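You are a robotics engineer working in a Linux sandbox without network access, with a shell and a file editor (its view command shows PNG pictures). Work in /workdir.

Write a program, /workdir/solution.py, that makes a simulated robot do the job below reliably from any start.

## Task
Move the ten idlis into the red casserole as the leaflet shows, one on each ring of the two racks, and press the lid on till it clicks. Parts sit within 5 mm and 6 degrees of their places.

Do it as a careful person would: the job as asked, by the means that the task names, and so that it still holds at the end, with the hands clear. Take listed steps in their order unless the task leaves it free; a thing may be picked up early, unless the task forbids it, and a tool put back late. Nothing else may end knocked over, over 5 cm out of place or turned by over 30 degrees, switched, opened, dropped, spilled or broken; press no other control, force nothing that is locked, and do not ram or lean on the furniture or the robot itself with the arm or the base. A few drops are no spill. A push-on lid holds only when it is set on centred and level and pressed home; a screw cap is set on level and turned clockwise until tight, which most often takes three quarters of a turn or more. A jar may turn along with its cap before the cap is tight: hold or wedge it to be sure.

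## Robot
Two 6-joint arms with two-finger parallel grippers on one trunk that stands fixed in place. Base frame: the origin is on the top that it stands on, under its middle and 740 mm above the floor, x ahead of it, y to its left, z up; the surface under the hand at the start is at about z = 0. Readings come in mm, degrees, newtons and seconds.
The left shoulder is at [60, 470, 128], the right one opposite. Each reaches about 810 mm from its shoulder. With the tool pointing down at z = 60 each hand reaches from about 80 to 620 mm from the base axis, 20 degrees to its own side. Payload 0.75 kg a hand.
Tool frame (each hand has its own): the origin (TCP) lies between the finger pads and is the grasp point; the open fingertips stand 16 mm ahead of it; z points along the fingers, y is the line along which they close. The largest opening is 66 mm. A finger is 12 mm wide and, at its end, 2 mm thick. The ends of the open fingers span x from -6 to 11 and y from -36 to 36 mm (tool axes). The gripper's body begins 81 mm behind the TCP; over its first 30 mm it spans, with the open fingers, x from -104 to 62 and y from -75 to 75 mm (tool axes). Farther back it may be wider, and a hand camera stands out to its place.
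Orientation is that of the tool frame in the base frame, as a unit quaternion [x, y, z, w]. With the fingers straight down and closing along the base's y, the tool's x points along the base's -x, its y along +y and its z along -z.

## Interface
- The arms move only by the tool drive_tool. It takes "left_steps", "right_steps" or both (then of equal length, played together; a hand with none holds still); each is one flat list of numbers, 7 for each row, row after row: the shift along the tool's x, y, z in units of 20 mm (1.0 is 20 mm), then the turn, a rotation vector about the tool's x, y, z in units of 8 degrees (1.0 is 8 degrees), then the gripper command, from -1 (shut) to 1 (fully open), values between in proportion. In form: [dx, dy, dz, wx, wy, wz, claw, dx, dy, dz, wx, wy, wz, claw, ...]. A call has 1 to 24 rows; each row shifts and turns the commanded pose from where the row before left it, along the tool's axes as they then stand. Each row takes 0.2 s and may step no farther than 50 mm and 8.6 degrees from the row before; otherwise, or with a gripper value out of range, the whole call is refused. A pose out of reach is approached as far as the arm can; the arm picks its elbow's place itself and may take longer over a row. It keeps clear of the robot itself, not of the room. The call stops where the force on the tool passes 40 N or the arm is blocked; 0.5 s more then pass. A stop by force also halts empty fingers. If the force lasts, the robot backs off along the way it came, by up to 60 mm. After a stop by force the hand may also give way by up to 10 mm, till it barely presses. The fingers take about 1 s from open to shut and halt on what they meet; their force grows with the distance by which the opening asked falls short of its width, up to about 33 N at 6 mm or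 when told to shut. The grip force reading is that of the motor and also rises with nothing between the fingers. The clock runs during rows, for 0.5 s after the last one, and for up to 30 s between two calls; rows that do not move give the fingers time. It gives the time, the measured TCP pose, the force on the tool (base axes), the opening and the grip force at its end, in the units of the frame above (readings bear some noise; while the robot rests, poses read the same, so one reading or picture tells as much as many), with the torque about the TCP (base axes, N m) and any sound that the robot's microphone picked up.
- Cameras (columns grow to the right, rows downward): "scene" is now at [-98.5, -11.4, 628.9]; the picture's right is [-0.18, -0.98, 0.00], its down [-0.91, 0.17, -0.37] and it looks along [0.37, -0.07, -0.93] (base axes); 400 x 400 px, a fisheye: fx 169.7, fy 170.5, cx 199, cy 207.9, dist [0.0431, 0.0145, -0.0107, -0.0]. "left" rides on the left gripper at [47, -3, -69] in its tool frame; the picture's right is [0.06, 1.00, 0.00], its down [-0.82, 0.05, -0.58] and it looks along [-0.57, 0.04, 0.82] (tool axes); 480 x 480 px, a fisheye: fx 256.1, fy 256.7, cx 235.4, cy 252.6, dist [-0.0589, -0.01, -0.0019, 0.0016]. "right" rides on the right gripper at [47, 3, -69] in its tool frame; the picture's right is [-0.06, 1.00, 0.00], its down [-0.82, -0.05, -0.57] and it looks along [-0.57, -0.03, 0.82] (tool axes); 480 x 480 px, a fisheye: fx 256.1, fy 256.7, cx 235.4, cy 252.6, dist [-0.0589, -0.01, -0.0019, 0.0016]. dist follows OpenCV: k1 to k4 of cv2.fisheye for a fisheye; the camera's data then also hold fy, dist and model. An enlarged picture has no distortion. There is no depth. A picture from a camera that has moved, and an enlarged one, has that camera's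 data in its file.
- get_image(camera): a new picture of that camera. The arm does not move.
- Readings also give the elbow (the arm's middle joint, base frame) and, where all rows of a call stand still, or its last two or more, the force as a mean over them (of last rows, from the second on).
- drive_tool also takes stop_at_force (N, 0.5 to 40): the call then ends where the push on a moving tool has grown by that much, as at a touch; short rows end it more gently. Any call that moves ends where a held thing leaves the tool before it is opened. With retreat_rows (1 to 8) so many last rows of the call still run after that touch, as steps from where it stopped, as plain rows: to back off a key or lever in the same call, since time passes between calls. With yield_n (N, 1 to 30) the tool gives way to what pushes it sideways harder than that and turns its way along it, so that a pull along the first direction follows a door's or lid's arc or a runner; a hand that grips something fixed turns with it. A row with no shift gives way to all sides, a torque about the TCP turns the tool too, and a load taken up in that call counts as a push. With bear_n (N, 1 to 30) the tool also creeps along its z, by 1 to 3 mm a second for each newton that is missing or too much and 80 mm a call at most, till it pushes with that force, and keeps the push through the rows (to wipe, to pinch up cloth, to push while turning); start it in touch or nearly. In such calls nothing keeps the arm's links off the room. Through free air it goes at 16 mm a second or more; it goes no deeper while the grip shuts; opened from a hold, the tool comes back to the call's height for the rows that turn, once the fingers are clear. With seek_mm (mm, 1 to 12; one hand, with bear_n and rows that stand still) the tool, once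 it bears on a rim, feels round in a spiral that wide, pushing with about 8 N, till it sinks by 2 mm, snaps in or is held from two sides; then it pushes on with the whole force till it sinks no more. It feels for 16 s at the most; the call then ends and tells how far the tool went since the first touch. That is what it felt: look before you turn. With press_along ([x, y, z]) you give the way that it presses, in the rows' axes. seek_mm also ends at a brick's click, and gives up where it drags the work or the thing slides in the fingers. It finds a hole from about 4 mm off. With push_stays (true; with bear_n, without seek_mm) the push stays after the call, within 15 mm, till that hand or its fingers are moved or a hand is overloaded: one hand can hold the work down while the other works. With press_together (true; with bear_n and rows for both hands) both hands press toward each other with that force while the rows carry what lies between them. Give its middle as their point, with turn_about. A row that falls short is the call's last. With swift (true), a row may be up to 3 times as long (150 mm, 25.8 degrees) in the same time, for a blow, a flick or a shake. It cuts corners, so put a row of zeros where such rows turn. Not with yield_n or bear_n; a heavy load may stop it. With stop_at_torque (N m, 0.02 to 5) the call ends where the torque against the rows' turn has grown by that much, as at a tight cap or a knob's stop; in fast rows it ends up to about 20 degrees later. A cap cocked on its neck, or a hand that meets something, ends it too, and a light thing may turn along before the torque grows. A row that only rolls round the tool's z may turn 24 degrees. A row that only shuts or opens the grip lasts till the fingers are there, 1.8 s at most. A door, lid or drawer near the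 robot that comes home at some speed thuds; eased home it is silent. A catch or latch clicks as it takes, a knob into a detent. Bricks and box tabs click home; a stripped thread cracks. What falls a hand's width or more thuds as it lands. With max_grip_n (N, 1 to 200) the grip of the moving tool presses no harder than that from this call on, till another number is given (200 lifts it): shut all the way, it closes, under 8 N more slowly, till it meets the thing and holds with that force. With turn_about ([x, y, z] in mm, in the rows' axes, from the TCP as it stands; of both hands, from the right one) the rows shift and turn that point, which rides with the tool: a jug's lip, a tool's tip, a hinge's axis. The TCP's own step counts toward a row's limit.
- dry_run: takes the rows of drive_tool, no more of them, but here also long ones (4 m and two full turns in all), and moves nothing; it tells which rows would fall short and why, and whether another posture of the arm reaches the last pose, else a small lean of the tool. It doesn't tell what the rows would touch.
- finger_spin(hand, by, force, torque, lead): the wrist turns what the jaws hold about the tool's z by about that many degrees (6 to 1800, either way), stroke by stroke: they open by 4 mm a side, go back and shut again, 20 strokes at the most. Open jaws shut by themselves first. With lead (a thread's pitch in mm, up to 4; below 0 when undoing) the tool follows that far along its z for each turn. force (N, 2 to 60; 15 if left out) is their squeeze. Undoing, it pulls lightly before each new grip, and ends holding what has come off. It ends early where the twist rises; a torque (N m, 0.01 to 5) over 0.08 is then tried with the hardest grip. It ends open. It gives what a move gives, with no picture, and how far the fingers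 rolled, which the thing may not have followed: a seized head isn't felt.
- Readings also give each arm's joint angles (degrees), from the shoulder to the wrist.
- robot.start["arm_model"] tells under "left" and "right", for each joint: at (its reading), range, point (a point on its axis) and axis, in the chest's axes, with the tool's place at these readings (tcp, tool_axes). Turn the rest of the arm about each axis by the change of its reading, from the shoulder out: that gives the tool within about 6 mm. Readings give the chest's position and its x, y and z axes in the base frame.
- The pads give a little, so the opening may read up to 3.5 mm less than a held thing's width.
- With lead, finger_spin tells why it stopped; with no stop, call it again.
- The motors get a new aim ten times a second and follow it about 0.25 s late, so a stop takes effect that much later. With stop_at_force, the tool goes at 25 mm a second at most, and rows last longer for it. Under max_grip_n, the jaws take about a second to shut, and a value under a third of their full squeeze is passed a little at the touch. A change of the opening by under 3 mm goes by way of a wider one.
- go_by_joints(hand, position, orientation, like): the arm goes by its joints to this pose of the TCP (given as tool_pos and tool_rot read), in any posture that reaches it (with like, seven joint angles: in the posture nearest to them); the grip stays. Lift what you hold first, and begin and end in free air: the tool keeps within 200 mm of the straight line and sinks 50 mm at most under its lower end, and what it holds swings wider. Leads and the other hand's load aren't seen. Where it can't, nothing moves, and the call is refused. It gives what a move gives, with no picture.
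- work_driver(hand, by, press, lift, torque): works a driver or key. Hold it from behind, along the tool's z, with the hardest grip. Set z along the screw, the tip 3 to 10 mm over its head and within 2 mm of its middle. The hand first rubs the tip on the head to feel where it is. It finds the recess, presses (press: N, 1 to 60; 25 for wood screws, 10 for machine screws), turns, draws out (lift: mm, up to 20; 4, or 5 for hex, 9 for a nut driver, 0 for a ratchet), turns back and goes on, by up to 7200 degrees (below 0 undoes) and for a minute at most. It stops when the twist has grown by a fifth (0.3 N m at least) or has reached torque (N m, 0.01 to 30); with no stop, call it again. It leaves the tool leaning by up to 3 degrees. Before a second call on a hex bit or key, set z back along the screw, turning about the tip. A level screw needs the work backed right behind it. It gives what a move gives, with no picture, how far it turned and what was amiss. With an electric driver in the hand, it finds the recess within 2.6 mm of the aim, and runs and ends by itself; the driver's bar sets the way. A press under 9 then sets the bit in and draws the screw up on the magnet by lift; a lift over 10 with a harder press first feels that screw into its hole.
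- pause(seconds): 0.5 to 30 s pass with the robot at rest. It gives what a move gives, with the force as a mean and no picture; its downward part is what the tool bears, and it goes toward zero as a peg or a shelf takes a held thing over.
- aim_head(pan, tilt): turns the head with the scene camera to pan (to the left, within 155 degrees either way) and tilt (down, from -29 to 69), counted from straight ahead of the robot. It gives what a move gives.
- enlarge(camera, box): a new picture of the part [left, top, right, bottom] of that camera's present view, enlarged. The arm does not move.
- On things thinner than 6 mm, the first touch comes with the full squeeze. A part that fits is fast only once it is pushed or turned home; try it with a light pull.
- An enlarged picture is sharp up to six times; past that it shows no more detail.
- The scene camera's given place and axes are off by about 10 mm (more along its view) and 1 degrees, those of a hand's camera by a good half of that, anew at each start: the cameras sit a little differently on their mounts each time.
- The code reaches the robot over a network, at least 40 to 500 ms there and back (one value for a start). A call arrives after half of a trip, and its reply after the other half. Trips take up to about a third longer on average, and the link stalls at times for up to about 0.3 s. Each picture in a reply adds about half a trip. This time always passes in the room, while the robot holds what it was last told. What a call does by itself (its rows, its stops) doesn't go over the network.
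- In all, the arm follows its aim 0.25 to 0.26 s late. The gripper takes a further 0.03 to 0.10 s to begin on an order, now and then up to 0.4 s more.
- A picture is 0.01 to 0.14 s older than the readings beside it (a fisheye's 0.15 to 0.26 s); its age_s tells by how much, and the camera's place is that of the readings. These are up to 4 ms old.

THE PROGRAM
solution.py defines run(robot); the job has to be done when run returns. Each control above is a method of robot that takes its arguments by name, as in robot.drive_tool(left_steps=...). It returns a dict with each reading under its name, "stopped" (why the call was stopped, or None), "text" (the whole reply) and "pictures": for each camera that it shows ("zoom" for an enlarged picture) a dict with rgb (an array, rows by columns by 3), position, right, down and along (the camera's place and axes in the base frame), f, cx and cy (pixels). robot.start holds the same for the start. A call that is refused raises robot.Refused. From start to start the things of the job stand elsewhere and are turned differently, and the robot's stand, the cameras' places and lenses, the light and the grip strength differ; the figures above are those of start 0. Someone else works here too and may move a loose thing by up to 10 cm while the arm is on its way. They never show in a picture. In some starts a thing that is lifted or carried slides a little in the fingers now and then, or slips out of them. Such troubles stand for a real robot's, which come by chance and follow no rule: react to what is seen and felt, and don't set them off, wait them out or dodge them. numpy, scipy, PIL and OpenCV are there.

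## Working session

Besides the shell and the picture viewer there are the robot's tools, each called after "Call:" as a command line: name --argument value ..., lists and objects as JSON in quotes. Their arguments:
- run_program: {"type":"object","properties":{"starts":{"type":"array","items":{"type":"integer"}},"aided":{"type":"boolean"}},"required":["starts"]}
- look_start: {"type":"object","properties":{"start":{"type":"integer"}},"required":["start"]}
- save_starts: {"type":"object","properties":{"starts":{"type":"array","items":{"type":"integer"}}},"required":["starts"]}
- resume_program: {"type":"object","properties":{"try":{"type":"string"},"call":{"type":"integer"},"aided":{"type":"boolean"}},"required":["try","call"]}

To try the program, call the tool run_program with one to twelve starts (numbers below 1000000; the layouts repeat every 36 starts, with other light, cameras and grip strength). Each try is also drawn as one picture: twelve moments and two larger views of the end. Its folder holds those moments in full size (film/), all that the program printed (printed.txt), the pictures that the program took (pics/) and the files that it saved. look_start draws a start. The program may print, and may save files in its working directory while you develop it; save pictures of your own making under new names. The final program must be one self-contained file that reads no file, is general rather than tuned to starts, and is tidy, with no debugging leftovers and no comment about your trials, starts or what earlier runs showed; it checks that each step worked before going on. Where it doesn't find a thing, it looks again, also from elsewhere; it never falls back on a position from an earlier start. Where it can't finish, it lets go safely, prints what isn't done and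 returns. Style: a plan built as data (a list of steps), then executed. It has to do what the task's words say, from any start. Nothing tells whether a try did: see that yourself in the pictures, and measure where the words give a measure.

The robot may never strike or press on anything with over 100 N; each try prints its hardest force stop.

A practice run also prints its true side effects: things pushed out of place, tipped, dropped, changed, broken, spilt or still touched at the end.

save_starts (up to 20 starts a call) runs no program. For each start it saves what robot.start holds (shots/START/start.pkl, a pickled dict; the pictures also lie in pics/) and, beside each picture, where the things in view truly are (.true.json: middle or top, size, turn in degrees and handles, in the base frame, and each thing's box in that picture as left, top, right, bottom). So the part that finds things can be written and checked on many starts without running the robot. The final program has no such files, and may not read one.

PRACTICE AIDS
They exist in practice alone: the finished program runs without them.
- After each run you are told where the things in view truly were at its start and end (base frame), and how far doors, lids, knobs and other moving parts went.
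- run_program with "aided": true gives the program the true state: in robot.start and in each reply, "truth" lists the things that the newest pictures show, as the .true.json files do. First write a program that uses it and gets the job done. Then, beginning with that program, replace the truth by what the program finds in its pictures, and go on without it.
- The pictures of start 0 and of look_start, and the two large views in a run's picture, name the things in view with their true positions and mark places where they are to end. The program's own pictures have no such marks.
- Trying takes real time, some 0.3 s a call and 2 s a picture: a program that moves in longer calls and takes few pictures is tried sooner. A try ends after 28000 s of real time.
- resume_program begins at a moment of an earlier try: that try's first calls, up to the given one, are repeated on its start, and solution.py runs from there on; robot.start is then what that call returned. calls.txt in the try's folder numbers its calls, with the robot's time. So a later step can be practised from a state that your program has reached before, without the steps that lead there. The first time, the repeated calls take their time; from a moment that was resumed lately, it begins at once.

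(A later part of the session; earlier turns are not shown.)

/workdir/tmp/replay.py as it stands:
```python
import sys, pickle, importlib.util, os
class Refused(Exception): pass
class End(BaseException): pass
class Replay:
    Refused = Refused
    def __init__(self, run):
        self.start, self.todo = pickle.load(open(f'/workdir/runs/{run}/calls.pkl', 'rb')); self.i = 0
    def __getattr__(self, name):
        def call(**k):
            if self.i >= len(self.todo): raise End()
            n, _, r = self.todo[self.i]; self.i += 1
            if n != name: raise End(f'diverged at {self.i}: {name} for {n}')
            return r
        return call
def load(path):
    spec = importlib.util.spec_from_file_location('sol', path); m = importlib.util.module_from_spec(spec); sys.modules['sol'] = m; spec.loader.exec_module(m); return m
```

```bash
cd /workdir; cat src/hand.py src/plan.py src/calib.py
```

```text
# ---------------------------------------------------------------- moving a hand

JOINT_GRAIN = np.array([0.04, 0.05, 0.06, 0.12, 0.1, 0.3])
FULL_OPENING = 66.0
FINGERTIPS = frame([4, 0, 16])
GUARD_FORCE = 18.0  # a descent ends where it meets this much


def in_rows(start, poses):
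    """The poses, with more in between where one lies farther from the last than a row may step."""
    for pose in poses:
        change = change_between(start, pose)
        count = 1 + int(max(np.linalg.norm(change[:3]) / 48, np.linalg.norm(change[3:]) / 8.4))
        yield from (nudged(start, change * (row + 1) / count) for row in range(count))
        start = pose


class Lag:
    """How far each joint stays behind its command: a sag, and a friction that opposes the way it last moved."""

    def __init__(self):
        self.mean = np.zeros((6, 3))  # beyond the usual: sag, friction, and what holds only near the last place
        self.doubt = np.tile(np.diag([0.15, 0.08, 0.2])**2, (6, 1, 1))
        self.joints = np.zeros(6)

    def mix(self, joints, ways):
        return np.c_[np.ones(6), ways, np.exp(-abs(joints - self.joints) / 3)]

    def ahead(self, joints, ways):
        reach = UPPER_ARM * np.sin(np.radians(joints[1] + UPPER_ARM_SLANT)) + FOREARM * np.sin(np.radians(joints[1:3].sum()))
        sag = np.array([0, -0.15 - 0.0018 * reach, -0.6, 0, 0, 0])
        friction = np.array([0.12, 0.05 + 0.0016 * reach, 0.45, 0.1, 0.2, 0.16])
        return sag + ways * friction + (self.mix(joints, ways) * self.mean).sum(axis=1)

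    def learn(self, joints, ways, lags, told):
        """Takes in the lags found after a move, for the joints that it tells of."""
        miss, fade = lags - self.ahead(joints, ways), self.mix(joints, np.ones(6))
        self.joints, self.mean = joints, self.mean * fade
        self.doubt *= fade[:, :, None] * fade[:, None]
        self.doubt[:, 2, 2] += 0.2**2 * (1 - fade[:, 2]**2)
        self.doubt += np.diag([0.01, 0.02, 0.05])**2
        mix = self.mix(joints, ways) * told[:, None]
        spread = np.einsum("jab,jb->ja", self.doubt, mix)
        gain = spread / ((spread * mix).sum(axis=1, keepdims=True) + 0.03**2)
        self.mean += gain * miss.clip(-1, 1)[:, None]
        self.doubt -= gain[:, :, None] * spread[:, None]


class Hand:
    """One arm with its camera. Its poses are true ones: the readings, corrected by what the cameras have shown."""
    error_spread = np.array([1.5, 1, 1.5, 3, 2, 2.5, 0.4, 0.4, 0.4])

    def __init__(self, robot, side):
        self.robot, self.side = robot, side
        self.errors = np.zeros(9)   # of the six joints' readings, then of the camera's aim
        self.ways = np.zeros(6)     # the way each joint last moved
        self.lag = Lag()
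        self.opening = FULL_OPENING
        self.held = self.hold = None  # the thing in the fingers and its pose in the tool frame
        self.sounds = []
        self.note(robot.start)
        self.command, self.in_step = self.reading, False  # in step: the command is known exactly
        self.mount = self.given_mount = np.linalg.inv(self.reading) @ View(robot.start["pictures"][side]).pose
        self.rest = frame(SHOULDER[side] * [1, 1, 0] + [240, 0, 240], tool_axes(0))

    def note(self, reply):
        axes = Rotation.from_quat(reply[self.side + "_tool_rot"]).as_matrix()
        self.reading = frame(reply[self.side + "_tool_pos"], axes)
        self.width, self.posture = reply[self.side + "_grip_width"], list(reply[self.side + "_joint angles"])
        if reply.get("heard"):
            self.sounds.append(str(reply["heard"]))

    @property
    def pose(self):
        return pose_for(self.side, joints_for(self.side, self.reading) + self.errors[:6])

    def grips(self, kind):
        return -8 < self.width - kind.grasp_width < 5

    def true_mount(self, errors):
        return nudged(FINGERTIPS, np.r_[0, 0, 0, errors[6:]]) @ np.linalg.inv(FINGERTIPS) @ self.mount

    def true_camera(self, reported, errors):
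        joints = joints_for(self.side, reported @ np.linalg.inv(self.given_mount))
        return pose_for(self.side, joints + errors[:6]) @ self.true_mount(errors)

    def look(self):
        view = View(self.robot.get_image(camera=self.side)["pictures"][self.side], self)
        self.place_view(view)
        return view

    def place_view(self, view):
        """Gives a view its true pose and marks what the fingers and the rim of the lens hide in it."""
        view.pose = self.true_camera(view.reported, self.errors)
        view.tool = view.pose @ np.linalg.inv(self.true_mount(self.errors))
        rows, columns = np.indices(view.clear.shape)
        view.clear = np.float32(np.hypot(columns - view.middle[0], rows - view.middle[1]) < view.focal[0])
        for finger in finger_points(self.width - 1.5):
            view.hide(carry(view.tool, finger))

    def start_afresh(self, reading):
        """Goes by the joints to a pose in free air, so that the command is known exactly again."""
        self.note(self.robot.go_by_joints(hand=self.side, position=reading[:3, 3].tolist(), like=self.posture,
                                          orientation=Rotation.from_matrix(reading[:3, :3]).as_quat().tolist()))
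        self.command, self.ways, self.lag, self.in_step = reading, np.zeros(6), Lag(), True

    def drive(self, commands, **options):
        """Plays poses, as the motors count them, with the present opening."""
        commands = list(in_rows(self.command, commands))
        for first in range(0, len(commands), 24):
            chunk = np.array(commands[first:first + 24])
            before = np.concatenate([[self.command], chunk[:-1]])
            steps = change_between(before, chunk).reshape(-1, 2, 3) @ before[:, :3, :3] / [[20], [8]]
            rows = np.c_[steps.reshape(-1, 6), np.full(len(chunk), 2 * self.opening / FULL_OPENING - 1)]
            reply = self.robot.drive_tool(**{self.side + "_steps": rows.ravel().tolist()}, **options)
            self.note(reply)
            self.command = chunk[-1]
            if reply["stopped"] or np.linalg.norm(self.command[:3, 3] - self.reading[:3, 3]) > 50:
                self.command, self.in_step = self.reading, False
                raise Trouble(f"the {self.side} arm was held up ({reply['stopped'] or 'it fell short'})")
        return reply

    def move(self, *waypoints, step=35.0, learn=True, **options):
        """Goes through the waypoints, leading each joint by its lag and resting briefly at each."""
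        first, joints, commands, run = self.pose, joints_for(self.side, self.reading), [], np.zeros(6)
        for start, end in zip((first, *waypoints), waypoints):
            for aim in joints_for(self.side, sweep(self.side, start, end, step)) - self.errors[:6]:
                ways = np.where(abs(aim - joints) > JOINT_GRAIN, np.sign(aim - joints), self.ways)
                run = np.where(ways == self.ways, run, 0) + ways * (aim - joints)
                joints, self.ways = aim, ways
                commands.append(pose_for(self.side, aim + self.lag.ahead(aim, ways)))
            commands.append(commands[-1])
        reply = self.drive(commands, **options)
        if learn and self.in_step:
            joints = joints_for(self.side, self.reading)
            lags = joints_for(self.side, self.command) - joints
            LAGS.append((self.side, joints, self.ways, run, lags, self.lag.ahead(joints, self.ways), self.held and self.held.name, np.linalg.norm((self.pose - first)[:3, 3])))
            self.lag.learn(joints, self.ways, lags, run > JOINT_GRAIN)
        return reply

    def settle(self, target, aside):
        """Comes down to the target, ready to stop at a touch, and trims the command until the tool rests there."""
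        guard, high = {"stop_at_force": GUARD_FORCE}, False
        for allowed in aside + 0.35 * np.arange(6):
            self.move(target, step=12, **guard)
            miss = (self.pose - target)[:3, 3]
            LOG("   settle", self.side, target[2, 3], miss)
            if np.hypot(*miss[:2]) < allowed and abs(miss[2]) < 1.5 * allowed:
                return
            if high and miss[2] > 5:
                break
            guard, high = {}, miss[2] > 5
        self.in_step = False
        raise Trouble(f"the {self.side} hand does not come to rest at its place")

    def lower(self, target, stages):
        """Settles at each (height, tolerance) above the target. The last step may touch, so it is not trimmed."""
        for height, aside in stages:
            self.settle(raised(target, height), aside)
        self.move(target, step=4, learn=False, stop_at_force=GUARD_FORCE)
        LOG("   final", self.side, target[2, 3], (self.pose - target)[:3, 3])
        if (self.pose - target)[2, 3] > 5:
            raise Trouble(f"the {self.side} hand does not get down to its place")

    def press(self, force):
        self.in_step = False
        self.drive([self.command] * 12, bear_n=force, press_along=(-self.pose[2, :3]).tolist())

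    def back_off(self, height):
        """Rises by the readings, as a press leaves the command at an unknown depth."""
        top = self.pose[2, 3] + height
        for _ in range(8):
            if self.pose[2, 3] < top:
                self.command = self.reading
                self.move(raised(self.pose, 30))
        self.start_afresh(self.reading)

    def set_opening(self, opening, **options):
        self.opening = opening
        self.drive([self.command] * 2, **options)


# ---------------------------------------------------------------- keeping clear

def box_points(xs, ys, zs):
    grid = [np.linspace(low, high, 2 + int((high - low) / 22)) for low, high in (xs, ys, zs)]
    points = np.stack(np.meshgrid(*grid), axis=-1).reshape(-1, 3)
    on_faces = np.isclose(points, [xs[0], ys[0], zs[0]]) | np.isclose(points, [xs[1], ys[1], zs[1]])
    return points[on_faces.sum(axis=1) >= 2]


GRIPPER_BODY = np.vstack([box_points((40, 64), (-12, 12), (-100, -58)), box_points((-30, 30), (-75, 75), (-111, -81)),
                          box_points((-104, -35), (-24, 24), (-140, -81)),
                          *[circle(45, z, 10) for z in (-140, -175, -210, -245)]])
ROBOT_SOLIDS = [(0, 0, 0, 52, 0, 700)] + [(x, y, 0, 103, 0, 200) for x, y, _ in SHOULDER.values()]
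JOINT_LOW, JOINT_HIGH = np.array([-122, -100, 32, -152, 12, -174]), np.array([122, 69, 170, 152, 125, 174])
JOINT_SPARE = np.array([2, 1.5, 6, 3, 2, 4])  # kept free when a pose is chosen, as the hand never gets there exactly


def within_reach(hand, poses, spare=0):
    joints = joints_for(hand.side, poses) - hand.errors[:6]
    spans = np.linalg.norm(poses[..., :2, 3] - SHOULDER[hand.side][:2], axis=-1)
    return ((joints > JOINT_LOW + spare) & (joints < JOINT_HIGH - spare)).all(axis=-1) & (spans > 150)


def gaps(world, poses, points, leave_out=None, within=60):
    """For each pose, how near the points that ride on it come to each obstacle; one column an obstacle."""
    x, y, z = np.moveaxis(np.float32(poses[:, :3, :3] @ points.T + poses[:, :3, 3:]), 1, 0)
    solids = ROBOT_SOLIDS + [(*thing.pose[:2, 3], inner, outer, thing.pose[2, 3] + bottom, thing.pose[2, 3] + top)
                             for thing in world.things if thing is not leave_out
                             for inner, outer, bottom, top in thing.kind.solids]
    found = [z.min(axis=1) + 6, world.high[0] + 62 - x.max(axis=1), world.high[1] + 110 - y.max(axis=1)]
    west, east, south, north, lowest = x.min(), x.max(), y.min(), y.max(), z.min()
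    for middle_x, middle_y, inner, outer, bottom, top in np.float32(solids):
        if max(west - middle_x, middle_x - east, south - middle_y, middle_y - north, lowest - top + outer) > outer + within:
            continue
        radius = np.hypot(x - middle_x, y - middle_y)
        aside = np.maximum(radius - outer, inner - radius) if inner else radius - outer
        above = np.maximum(z - top, bottom - z)
        outside = np.hypot(np.maximum(aside, 0), np.maximum(above, 0))
        found.append((outside + np.minimum(np.maximum(aside, above), 0)).min(axis=1))
    if world.leaflet is not None:
        x, y, z = np.moveaxis(abs(carry(np.linalg.inv(world.leaflet), np.dstack([x, y, z]))), 2, 0)
        slant = unit(np.array([LEAFLET_HEIGHT, LEAFLET_DEPTH / 2]))
        front, side = slant[0] * x + slant[1] * (z - LEAFLET_HEIGHT), y - LEAFLET_WIDTH / 2
        found.append(np.maximum(front, side).min(axis=1) - 4)
    return np.transpose(found)


def hand_points(opening):
    return np.vstack([GRIPPER_BODY, *finger_points(opening)])


def best_pose(world, hand, poses, costs, heights=(0,), leave_out=None, least_gap=1.5):
    """The cheapest and roomiest of the tool poses that the open hand can take at all these heights above it."""
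    poses, costs = poses.reshape(-1, 4, 4), np.broadcast_to(costs, poses.shape[:-2]).ravel()
    stack = np.array([raised(poses, height) for height in heights])
    reached = within_reach(hand, stack, JOINT_SPARE).all(axis=0)
    if not reached.any():
        return None
    room = gaps(world, stack[:, reached].reshape(-1, 4, 4), hand_points(FULL_OPENING), leave_out)
    room = room.reshape(len(heights), reached.sum(), -1).min(axis=0)
    stretch = np.maximum(55 - joints_for(hand.side, poses[reached])[:, 2], 0)
    costs = costs[reached] + stretch / 25 + 3 * np.exp((max(least_gap, 1.5) - room.clip(-9)) / 4).sum(axis=1)
    costs[room.min(axis=1) < least_gap] = np.inf
    return poses[reached][costs.argmin()] if np.isfinite(costs.min()) else None


def passes_over(world, poses, points):
    """Whether the points stay above anything that someone may have slid into their way."""
    x, y, z = np.moveaxis(poses[:, :3, :3] @ points.T + poses[:, :3, 3:], 1, 0)
    return z.min() > 60 and all((z[np.hypot(x - pot.pose[0, 3], y - pot.pose[1, 3]) < 235] > 105).all()
                                for pot in world.every(CASSEROLE))


def toward_shoulder(hand, pose, distances):
    return frame(np.outer(distances, np.r_[unit(SHOULDER[hand.side][:2] - pose[:2, 3]), 0])) @ pose


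def way_up(hand, pose, height):
    """Waypoints straight up to a height. Where the arm is too short for that, it draws in for the last part."""
    climb = frame(np.outer(np.linspace(0, max(height - pose[2, 3], 0), 12), [0, 0, 1])) @ pose
    reached = within_reach(hand, climb)
    if reached[-1] or height <= pose[2, 3]:
        return [climb[-1]]
    drawn = toward_shoulder(hand, climb[-1], np.arange(5, 100, 10))
    return [climb[max(reached.argmin() - 1, 0)], drawn[within_reach(hand, drawn).argmax()]]


def trace(hand, corners):
    return np.concatenate([corners[:1], *(sweep(hand.side, a, b, 20.0) for a, b in zip(corners, corners[1:]))])


def route(world, hand, target):
    """Waypoints of the lowest clear way for the hand and its load: up, and across to the target or above it."""
    start, points = hand.pose, hand_points(hand.width)
    if hand.held:
        points = np.vstack([points, carry(hand.hold, hand.held.kind.hull)])
    for margin, wary in ((20, apart(start, target) > 30), (20, False), (10, False), (4, False)):
        for height in range(40, 260, 15):
            up, down = way_up(hand, start, height), way_up(hand, target, height)[::-1]
            across = trace(hand, [up[-1], down[0]])
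            if wary and not passes_over(world, across, points):
                continue
            detours = [detour for pose in across[[len(across) // 2, 0, -1]] for detour in
                       (*toward_shoulder(hand, pose, (80, 190)), *(frame([[70, 0, 0], [-90, 0, 0]]) @ pose))]
            for via in ([], *([detour] for detour in detours)):
                corners = [*up, *via, *down]
                path = trace(hand, corners)
                if not within_reach(hand, path[1:]).all():
                    continue
                clear = gaps(world, path, points).min(axis=1)
                near_ends = [clear[i] - 1 + 0.2 * np.linalg.norm(path[:, :3, 3] - path[i, :3, 3], axis=1) for i in (0, -1)]
                if (clear >= np.clip(np.min(near_ends, axis=0), -3, margin)).all():
                    return corners if height > start[2, 3] else corners[1:]
    raise Trouble(f"the {hand.side} hand finds no clear way")


# ---------------------------------------------------------------- calibration

FINGER_EDGES = [((-1, 33, 16), (-10.3, 33, -34), 14), ((0.5, 33, 16), (7.5, 33, 16), 6),
                ((8.75, 35, 16), (15.6, 45.2, -14), 14)]


def find_mount(hand, views):
    """The camera's pose on the gripper, from the edges of the open fingers in the mean of its pictures."""
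    points = np.vstack([np.linspace(start, end, count + 1)[1:] for start, end, count in FINGER_EDGES])
    ahead = points + np.vstack([np.tile(0.1 * unit(np.subtract(end, start)), (count, 1))
                                for start, end, count in FINGER_EDGES])
    points, ahead = (np.vstack([half, half * [1, -1, 1]]) for half in (points, ahead))
    view = copy.copy(views[0])
    view.pose, view.clear = hand.given_mount, np.ones_like(view.clear)
    darkness = -np.sqrt(np.mean([other.rgb.mean(axis=2) for other in views], axis=0).clip(0))
    pixels = view.project(points)
    across = unit(view.project(ahead) - pixels)[:, ::-1] * [1, -1]
    middles = view.project(np.c_[np.full(len(points), 4), 34 * np.sign(points[:, 1]), np.zeros(len(points))])
    across *= np.sign(((pixels - middles) * across).sum(axis=1))[:, None]

    shifts = np.mgrid[-18:19:1.2, -12:13:1.2, -24:25:1.5].reshape(3, -1).T
    tried, blurred = view.project(points + shifts[:, None]), cv2.GaussianBlur(darkness, (0, 0), 1.0)
    fall = view.read(blurred, tried - 2 * across) - view.read(blurred, tried + 2 * across)
    pose = frame(shifts[np.clip(fall, -1, 1.5).mean(axis=1).argmax()])
    for reach in (4.0, 2.5):
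        pixels = view.project(carry(pose, points))
        offset, _ = find_edges(view, darkness, pixels, across, reach)
        marks = Marks(points, pixels + offset[:, None] * across, across)
        pose = solve_pose(view, pose, marks, np.eye(4), np.array([20, 20, 20, 0.3, 0.3, 0.3]), 0.5)
    if np.median(abs(marks.misses(view, pose))) > 1.0:
        raise Trouble(f"the {hand.side} camera does not show the fingertips clearly")
    return frame(FINGERTIPS[:3, 3] - carry(pose, FINGERTIPS[:3, 3])) @ hand.given_mount


def adjust(cameras, sightings, footing):
    """Finds the errors of the arms and cameras, and the things' places, under which all pictures agree.

    A sighting is (view, thing, marks); footing gives the height at which a thing rests and its doubt."""
    things = list(dict.fromkeys(thing for _, thing, _ in sightings))
    sizes = [len(camera.errors) for camera in cameras] + [6] * len(things)
    part = {owner: np.arange(end - size, end) for owner, size, end in zip(cameras + things, sizes, np.cumsum(sizes))}
    for softness in (16, 8, 4, 2, 1, 1):
        off, spread, probes = np.zeros(sum(sizes)), np.ones(sum(sizes)), {}
        for camera in cameras:
            off[part[camera]], spread[part[camera]] = camera.errors, camera.error_spread
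        for thing in things:
            height, doubt = footing(thing)
            off[part[thing]] = change_between(level(thing.pose, height), thing.pose)
            spread[part[thing]] = [50, 50, doubt, 0.1, 0.1, 5 if thing.kind in RACKS else 0.1]
        normal, pull = np.diag(1 / spread**2), off / spread**2
        for view, thing, marks in sightings:
            camera = view.camera
            if view not in probes:
                view.pose = camera.true_camera(view.reported, camera.errors)
                tried = camera.errors + 0.01 * np.eye(len(camera.errors))
                probes[view] = view.pose @ np.linalg.inv([camera.true_camera(view.reported, e) for e in tried])
            misses, slopes = marks.misses(view, thing.pose), marks.slopes(view, thing.pose)
            slopes = np.c_[slopes @ change_between(thing.pose, probes[view] @ thing.pose).T / 0.01, slopes]
            weighted = slopes.T * trust(misses, 0.6 * softness) * softness**2 * 12 / len(misses)
            both = np.r_[part[camera], part[thing]]
            normal[np.ix_(both, both)] += weighted @ slopes
            pull[both] += weighted @ misses
        step = -np.linalg.solve(normal, pull)
        for camera in cameras:
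            camera.errors = camera.errors + step[part[camera]]
        for thing in things:
            thing.pose = nudged(thing.pose, step[part[thing]])
```

```bash
cd /workdir; cat tmp/dbg.py; echo ------; cat tmp/m6.py; echo ------; cat tmp/t25.py; echo -----; cat tmp/edit.py; grep -n -B6 -A6 "no clear way" runs/024_start53/log.txt
```

```text
import pickle, time
np.set_printoptions(suppress=True, linewidth=200, precision=1)
_lines = []; LAGS = []; WALL = []; NOTES = []; _spy = []
def LOG(*a):
    _lines.append((f'{len(_spy[0].calls):3d} ' if _spy else '') + ' '.join(f'{x:.2f}' if isinstance(x, float) else str(x) for x in a)); open('log.txt', 'w').write('\n'.join(_lines) + '\n')
_HALF = {'idli': 12, 'small rack': 15.5, 'large rack': 15.5, 'lid': 27, 'casserole': 45, 'steamer plate': 17}
def truths(robot):
    t = getattr(robot, 'truth', None) or []
    if isinstance(t, dict): t = [x for v in t.values() for x in v]
    return t
def OFF(robot, kind, pose):
    c = carry(pose, [0, 0, _HALF[kind.name]])
    d = [c - np.array(t['centre']) for t in truths(robot) if kind.name in t['name']]
    return 'off ' + str(min(d, key=np.linalg.norm)) if d else ''
class Spy:
    def __init__(self, robot): self._r = robot; self.start = robot.start; self.Refused = robot.Refused; self.calls = []; self.truth = robot.start.get('truth'); _spy.append(self)
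    def __getattr__(self, name):
        def call(**k):
            t0 = time.time(); r = getattr(self._r, name)(**k); self.calls.append((name, k, r)); WALL.append((name, t0, time.time()))
            if r.get('truth'): self.truth = r['truth']
            odd = [(x, r[x]) for x in r if not x.startswith(('left_', 'right_', 'chest', 'head', 'time', 'text', 'truth', 'pictures', 'stopped', 'taken')) and 'allow a turn' not in x and 'times;' not in x and 'stops so far' not in x]
            if odd or r.get('stopped'): LOG('ODD', name, r.get('stopped'), odd)
            return r
        return call

def DUMP(robot):
    pickle.dump(LAGS, open('lags.pkl', 'wb')); pickle.dump((WALL, NOTES), open('wall.pkl', 'wb')); pickle.dump((robot.start, robot.calls), open('calls.pkl', 'wb'))
def NOW(robot): return f"t={[r['time'] for _, _, r in robot.calls if 'time' in r][-1]:.0f}" if robot.calls else ''
def START(job): JOBS.append(job); return 'start'
JOBS = []
------
# development only: lets go of the held thing on the way, as a slip would
import random
_drive, _carry_to = Hand.drive, Job.carry_to
INJ = dict(armed=None, count=0, rng=None)
def carry_to(self, hand, place):
    rng = INJ['rng'] = INJ['rng'] or random.Random(int(abs(self.robot.start['left_tool_pos'][0]) * 1000 + abs(self.robot.start['right_tool_pos'][1]) * 10))
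    kind = hand.held.kind
    if rng.random() < CHANCE[kind.name] and INJ['count'] < MOST:
        INJ['armed'] = (self.world.the(CASSEROLE).pose, rng.uniform(*RADII[kind.name]))
    try: return _carry_to(self, hand, place)
    finally: INJ['armed'] = None
def drive(self, commands, **options):
    if INJ['armed'] and self.held:
        pot, radius = INJ['armed']
        fine = list(in_rows(self.command, commands))
        fine = [nudged(a, change_between(a, b) * t) for a, b in zip([self.command, *fine], fine) for t in (0.34, 0.67, 1)]
        near = [i for i, c in enumerate(fine) if apart(c, pot) < radius] or [len(fine) - 1]
        INJ['armed'] = None; INJ['count'] += 1
        _drive(self, fine[2:near[0]:3] + [fine[near[0]]])
        LOG('INJECT', self.held.name, (self.pose - pot)[:3, 3])
        self.set_opening(FULL_OPENING); self.set_opening(0)
        self.in_step = False
        raise Trouble('injected slip')
    return _drive(self, commands, **options)
Hand.drive, Job.carry_to = drive, carry_to
CHANCE = {'idli': 0.35, 'small rack': 0, 'large rack': 0, 'lid': 0}; MOST = 4
RADII = {'idli': (55, 135), 'small rack': (0, 200), 'large rack': (0, 200), 'lid': (0, 200)}
_run = run
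def run(robot):
    robot = Spy(robot)
    try:
        _run(robot)
    except Exception:
        import traceback; print(traceback.format_exc()[-900:])
    print(NOW(robot), len(robot.calls), 'calls')
    DUMP(robot)
------
from t24 import *
from scipy import interpolate
PRIOR=0.002
for a in sys.argv[2:]: exec(a)
exec(open('stray.py').read())
res=[];fp=[]
for name,things,rack,views,idlis in records():
    if name[-1] not in sys.argv[1]: continue
    face=raised(rack.pose,RACK_THICKNESS); t0=time.time()
    flat=[c for c,t in idlis if min(t,180-t)<5 and c[2]-face[2,3]<15 and np.hypot(*(carry(rack.pose,RINGS)-c)[:,:2].T).min()<5]
    strays=[(c,t) for c,t in idlis if not any(c is f for f in flat)]
    others=[Thing(IDLI,frame(c-[0,0,12])) for c in flat]
    best=seek_fallen(views,face,others); txt=''
    for c,t in strays:
        near=[(s,p) for s,p in best if np.linalg.norm(p[:3,3]-c)<12]
        txt+=f' | {near[0][0]:.2f} {(near[0][1][:3,3]-c).round()} {tilt_of(near[0][1]):.0f}/{min(t,180-t)}' if near else ' | -'
    false=[s for s,p in best if all(np.linalg.norm(p[:3,3]-c)>12 for c,t in strays)]
    if strays: print(name,f'F{max(false,default=0):.2f}',txt,flush=True)
    else: fp.append(round(float(max(false)),2))
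print(fp,f'{time.time()-t0:.0f}s')
-----
def sub(path, old, new, count=1):
    path='/workdir/src/'+path.removesuffix('.py')+'.py'; s=open(path).read(); assert s.count(old)>=1, (path, old); open(path,'w').write(s.replace(old,new,count))
def span(path, start, end, new):
    path='/workdir/src/'+path.removesuffix('.py')+'.py'; s=open(path).read(); a=s.index(start); b=s.index(end,a) if end else len(s); open(path,'w').write(s[:a]+new+s[b:])
```

```bash
cd /workdir; ls runs | tail -20; grep -n -i "clear way\|TROUBLE" runs/024_start53/*.txt | head; cat tmp/t24.py; ls tmp/*.py | tr '\n' ' '
```

```text
023_start39
023_start53
023_start65
023_start66
023_start68
023_start69
023_start70
023_start71
024_start37
024_start39
024_start41
024_start43
024_start45
024_start53
024_start65
024_start66
024_start68
024_start69
024_start70
024_start71
runs/024_start53/printed.txt:1:the right hand finds no clear way
from replay import *
import glob, time, cv2
S=load('/workdir/tmp/lib.py'); np=S.np; S.LOG=lambda *a:None; S.OFF=lambda *a:''
from sol import *
def records():
    for f in sorted(glob.glob('/workdir/runs/024_*/strays.pkl')):
        for i,(things,kind,vs) in enumerate(pickle.load(open(f,'rb'))):
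            views=[]
            for d in vs:
                v=S.View.__new__(S.View); v.__dict__.update(d); v.rgb=np.float32(d['rgb']); v.clear=np.float32(d['clear']); views.append(v)
            K={k.name:k for k in S.COUNTS}; things=[S.Thing(K[n],p) for n,p in things]
            rack=[t for t in things if t.name==kind][0]
            tr={str(x['centre']):x for v in views for x in v.truth}.values(); R=[x for x in tr if kind in x['name']][0]
            off=S.carry(rack.pose,[0,0,15.5])-R['centre']
            idlis=[(np.array(x['centre'])+off,x['tilt']) for x in views[0].truth if 'idli' in x['name'] and np.hypot(*(np.array(x['centre'])-R['centre'])[:2])<120]
            yield f[-13:-11]+f'.{i}',things,rack,views,idlis
if __name__=='__main__':
    for name,things,rack,views,idlis in records():
        if name[-1] not in '04': continue
        pot=[t for t in things if t.kind is S.CASSEROLE][0]
        print(name,rack.name,[S.change_between(pot.pose,S.fit_outline(v,S.CASSEROLE,pot.pose,S.SEATED).pose)[:3] for v in views],[S.change_between(rack.pose,S.fit_rack(v,rack.pose,S.SEATED).pose)[:3] for v in views])
tmp/an1.py tmp/an10.py tmp/an11.py tmp/an12.py tmp/an13.py tmp/an2.py tmp/an3.py tmp/an4.py tmp/an5.py tmp/an6.py tmp/an7.py tmp/an8.py tmp/an9.py tmp/boxchk.py tmp/core.py tmp/dbg.py tmp/e1.py tmp/e2.py tmp/edit.py tmp/ev.py tmp/exp2.py tmp/exp_main.py tmp/geo_old.py tmp/lib.py tmp/lib018.py tmp/lib019.py tmp/lib020.py tmp/lib022.py tmp/lib023.py tmp/m1.py tmp/m2.py tmp/m3.py tmp/m4.py tmp/m5.py tmp/m6.py tmp/m7.py tmp/main.py tmp/main1.py tmp/main2.py tmp/main3.py tmp/mont.py tmp/pics.py tmp/replay.py tmp/ringdata.py tmp/seekdata.py tmp/stray.py tmp/t1.py tmp/t10.py tmp/t11.py tmp/t12.py tmp/t13.py tmp/t14.py tmp/t15.py tmp/t16.py tmp/t17.py tmp/t18.py tmp/t19.py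 tmp/t2.py tmp/t20.py tmp/t21.py tmp/t22.py tmp/t23.py tmp/t24.py tmp/t25.py tmp/t26.py tmp/t27.py tmp/t2p.py tmp/t3.py tmp/t4.py tmp/t5.py tmp/t6.py tmp/t7.py tmp/t8.py tmp/t9.py tmp/tab.py tmp/view_old.py tmp/vk.py 
```

```bash
cd /workdir; cat tmp/m7.py; cat runs/024_start53/printed.txt; tail -30 runs/024_start53/log.txt; cat tmp/replay.py
```

```text
# development only: drops idlis into the casserole and records views from three sides
import random
def run(robot):
    robot = Spy(robot); job = Job(robot); world, hand = job.world, job.right; out = []
    seed = int(abs(robot.start['left_tool_pos'][0]) * 1000 + abs(robot.start['right_tool_pos'][1]) * 10); rng = random.Random(seed)
    def record():
        vs = []
        for turned in (0, 115, -115):
            job.travel(hand, job.vantage(hand, world.the(CASSEROLE).pose, 185, turned)); v = hand.look()
            vs.append(dict(rgb=v.rgb.astype(np.float16), clear=v.clear > 0, pose=v.pose, focal=v.focal, middle=v.middle, lens=v.lens, truth=truths(robot)))
        out.append(([(t.name, t.pose) for t in world.things], kind.name, vs)); pickle.dump(out, open('strays.pkl', 'wb'))
    try:
        job.prepare(); kind = RACKS[rng.random() < 0.45]
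        def attempt(f, *a):
            for _ in range(3):
                try: return f(*a)
                except Trouble as t: print(t); job.recover()
        attempt(job.seat, kind); record()
        for i in range(rng.choice([1, 2, 3, 4])): attempt(job.lay_idli, kind, 1)
        record()
        for i in range(3):
            def drop():
                idlis = sorted(world.outside(IDLI), key=lambda t: apart(t.pose, frame([150, -50, 0])))
                idli, bringer, approach = next((t, h, a) for h, a in ((job.right, STEEP), (job.left, LEANING)) for t in idlis if job.choose_grasp(h, t, a) is not None)
                if bringer is job.left: job.pick(bringer, idli, approach); job.set_aside(bringer)
                job.pick(hand, idli, STEEP)
                r, a = rng.uniform(40, 105), rng.uniform(0, 360)
                job.travel(hand, frame(world.the(CASSEROLE).pose[:3, 3] + r * turn('z', a)[:, 0] + [0, 0, rng.uniform(125, 150)], hand.pose[:3, :3]))
                hand.held = None; hand.set_opening(FULL_OPENING); robot.pause(seconds=2)
            for _ in range(3):
                try: drop(); break
                except Trouble as t: print(t); job.clear_hands(); world.survey(job.overview())
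            record()
    except Exception:
        import traceback; print(traceback.format_exc()[-500:])
    print(len(out))
the right hand finds no clear way
5
239    glance 0.74 0.57
241    settle left 31.33 [ 1.1  0.5 -0.8]
242    final left 21.33 [-0.   0.2 -1. ]
243    opened [ 0.1  0.3 -0.8]
248    glance 0.58 0.61
250    saw idli 1.00 1.00 [129.5  -2.4   1. ] off [ 3.3 -3.2  0.3]
251    settle right 47.02 [0.  1.7 0.5]
252    follow idli 1.00 0.96 [ 0.3 -0.1  0.9  0.5  0.2 -0. ]
253    settle right 28.02 [-0.1  0.9  0. ]
254    final right 21.02 [ 0.6  1.4 -0.2]
255 grasp idli right 51.50 14.87
257    follow idli 0.72 0.88 [ 2.1 -0.4  1.3  0.5 -0.4 -0. ]
257 hold 51.50 [ 4.7 -0.   6. ] off [ 2.9 -3.5  1.6]
264 survey {'small rack': 1, 'idli': 7, 'casserole': 1, 'lid': 1, 'large rack': 1, 'steamer plate': 2} 4 0
266    glance 0.79 0.19
268    settle right 31.52 [-0.5  2.6  1. ]
269    final right 21.52 [-0.7  1.  -0.2]
270    opened [ 1.1 -0.8 -0.8]
276 survey {'small rack': 1, 'idli': 8, 'casserole': 1, 'lid': 1, 'large rack': 1, 'steamer plate': 2} 5 0
278    glance 0.81 0.09
280    saw idli 1.00 0.99 [129.1 -90.9   0.1] off [ 1.1 -3.9  0. ]
281    settle right 46.80 [2.4 2.3 1.3]
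282    settle right 46.80 [ 0.5 -0.2 -1.6]
283    follow idli 1.00 0.93 [ 0.   0.6  0.9  0.4 -0.4  0. ]
284    settle right 27.80 [0.  1.3 1.5]
285    final right 20.80 [-0.6  1.2  0.4]
286 grasp idli right 51.40 14.73
288    follow idli 0.69 0.92 [-0.7 -1.5  1.8 -0.5  0.   0. ]
288 hold 51.30 [3.9 0.  6.1] off [ 1.5 -3.1  1.1]
290    glance 0.88 0.21
import sys, pickle, importlib.util, os
class Refused(Exception): pass
class End(BaseException): pass
class Replay:
    Refused = Refused
    def __init__(self, run):
        self.start, self.todo = pickle.load(open(f'/workdir/runs/{run}/calls.pkl', 'rb')); self.i = 0
    def __getattr__(self, name):
        def call(**k):
            if self.i >= len(self.todo): raise End()
            n, _, r = self.todo[self.i]; self.i += 1
            if n != name: raise End(f'diverged at {self.i}: {name} for {n}')
            return r
        return call
def load(path):
    spec = importlib.util.spec_from_file_location('sol', path); m = importlib.util.module_from_spec(spec); sys.modules['sol'] = m; spec.loader.exec_module(m); return m
```

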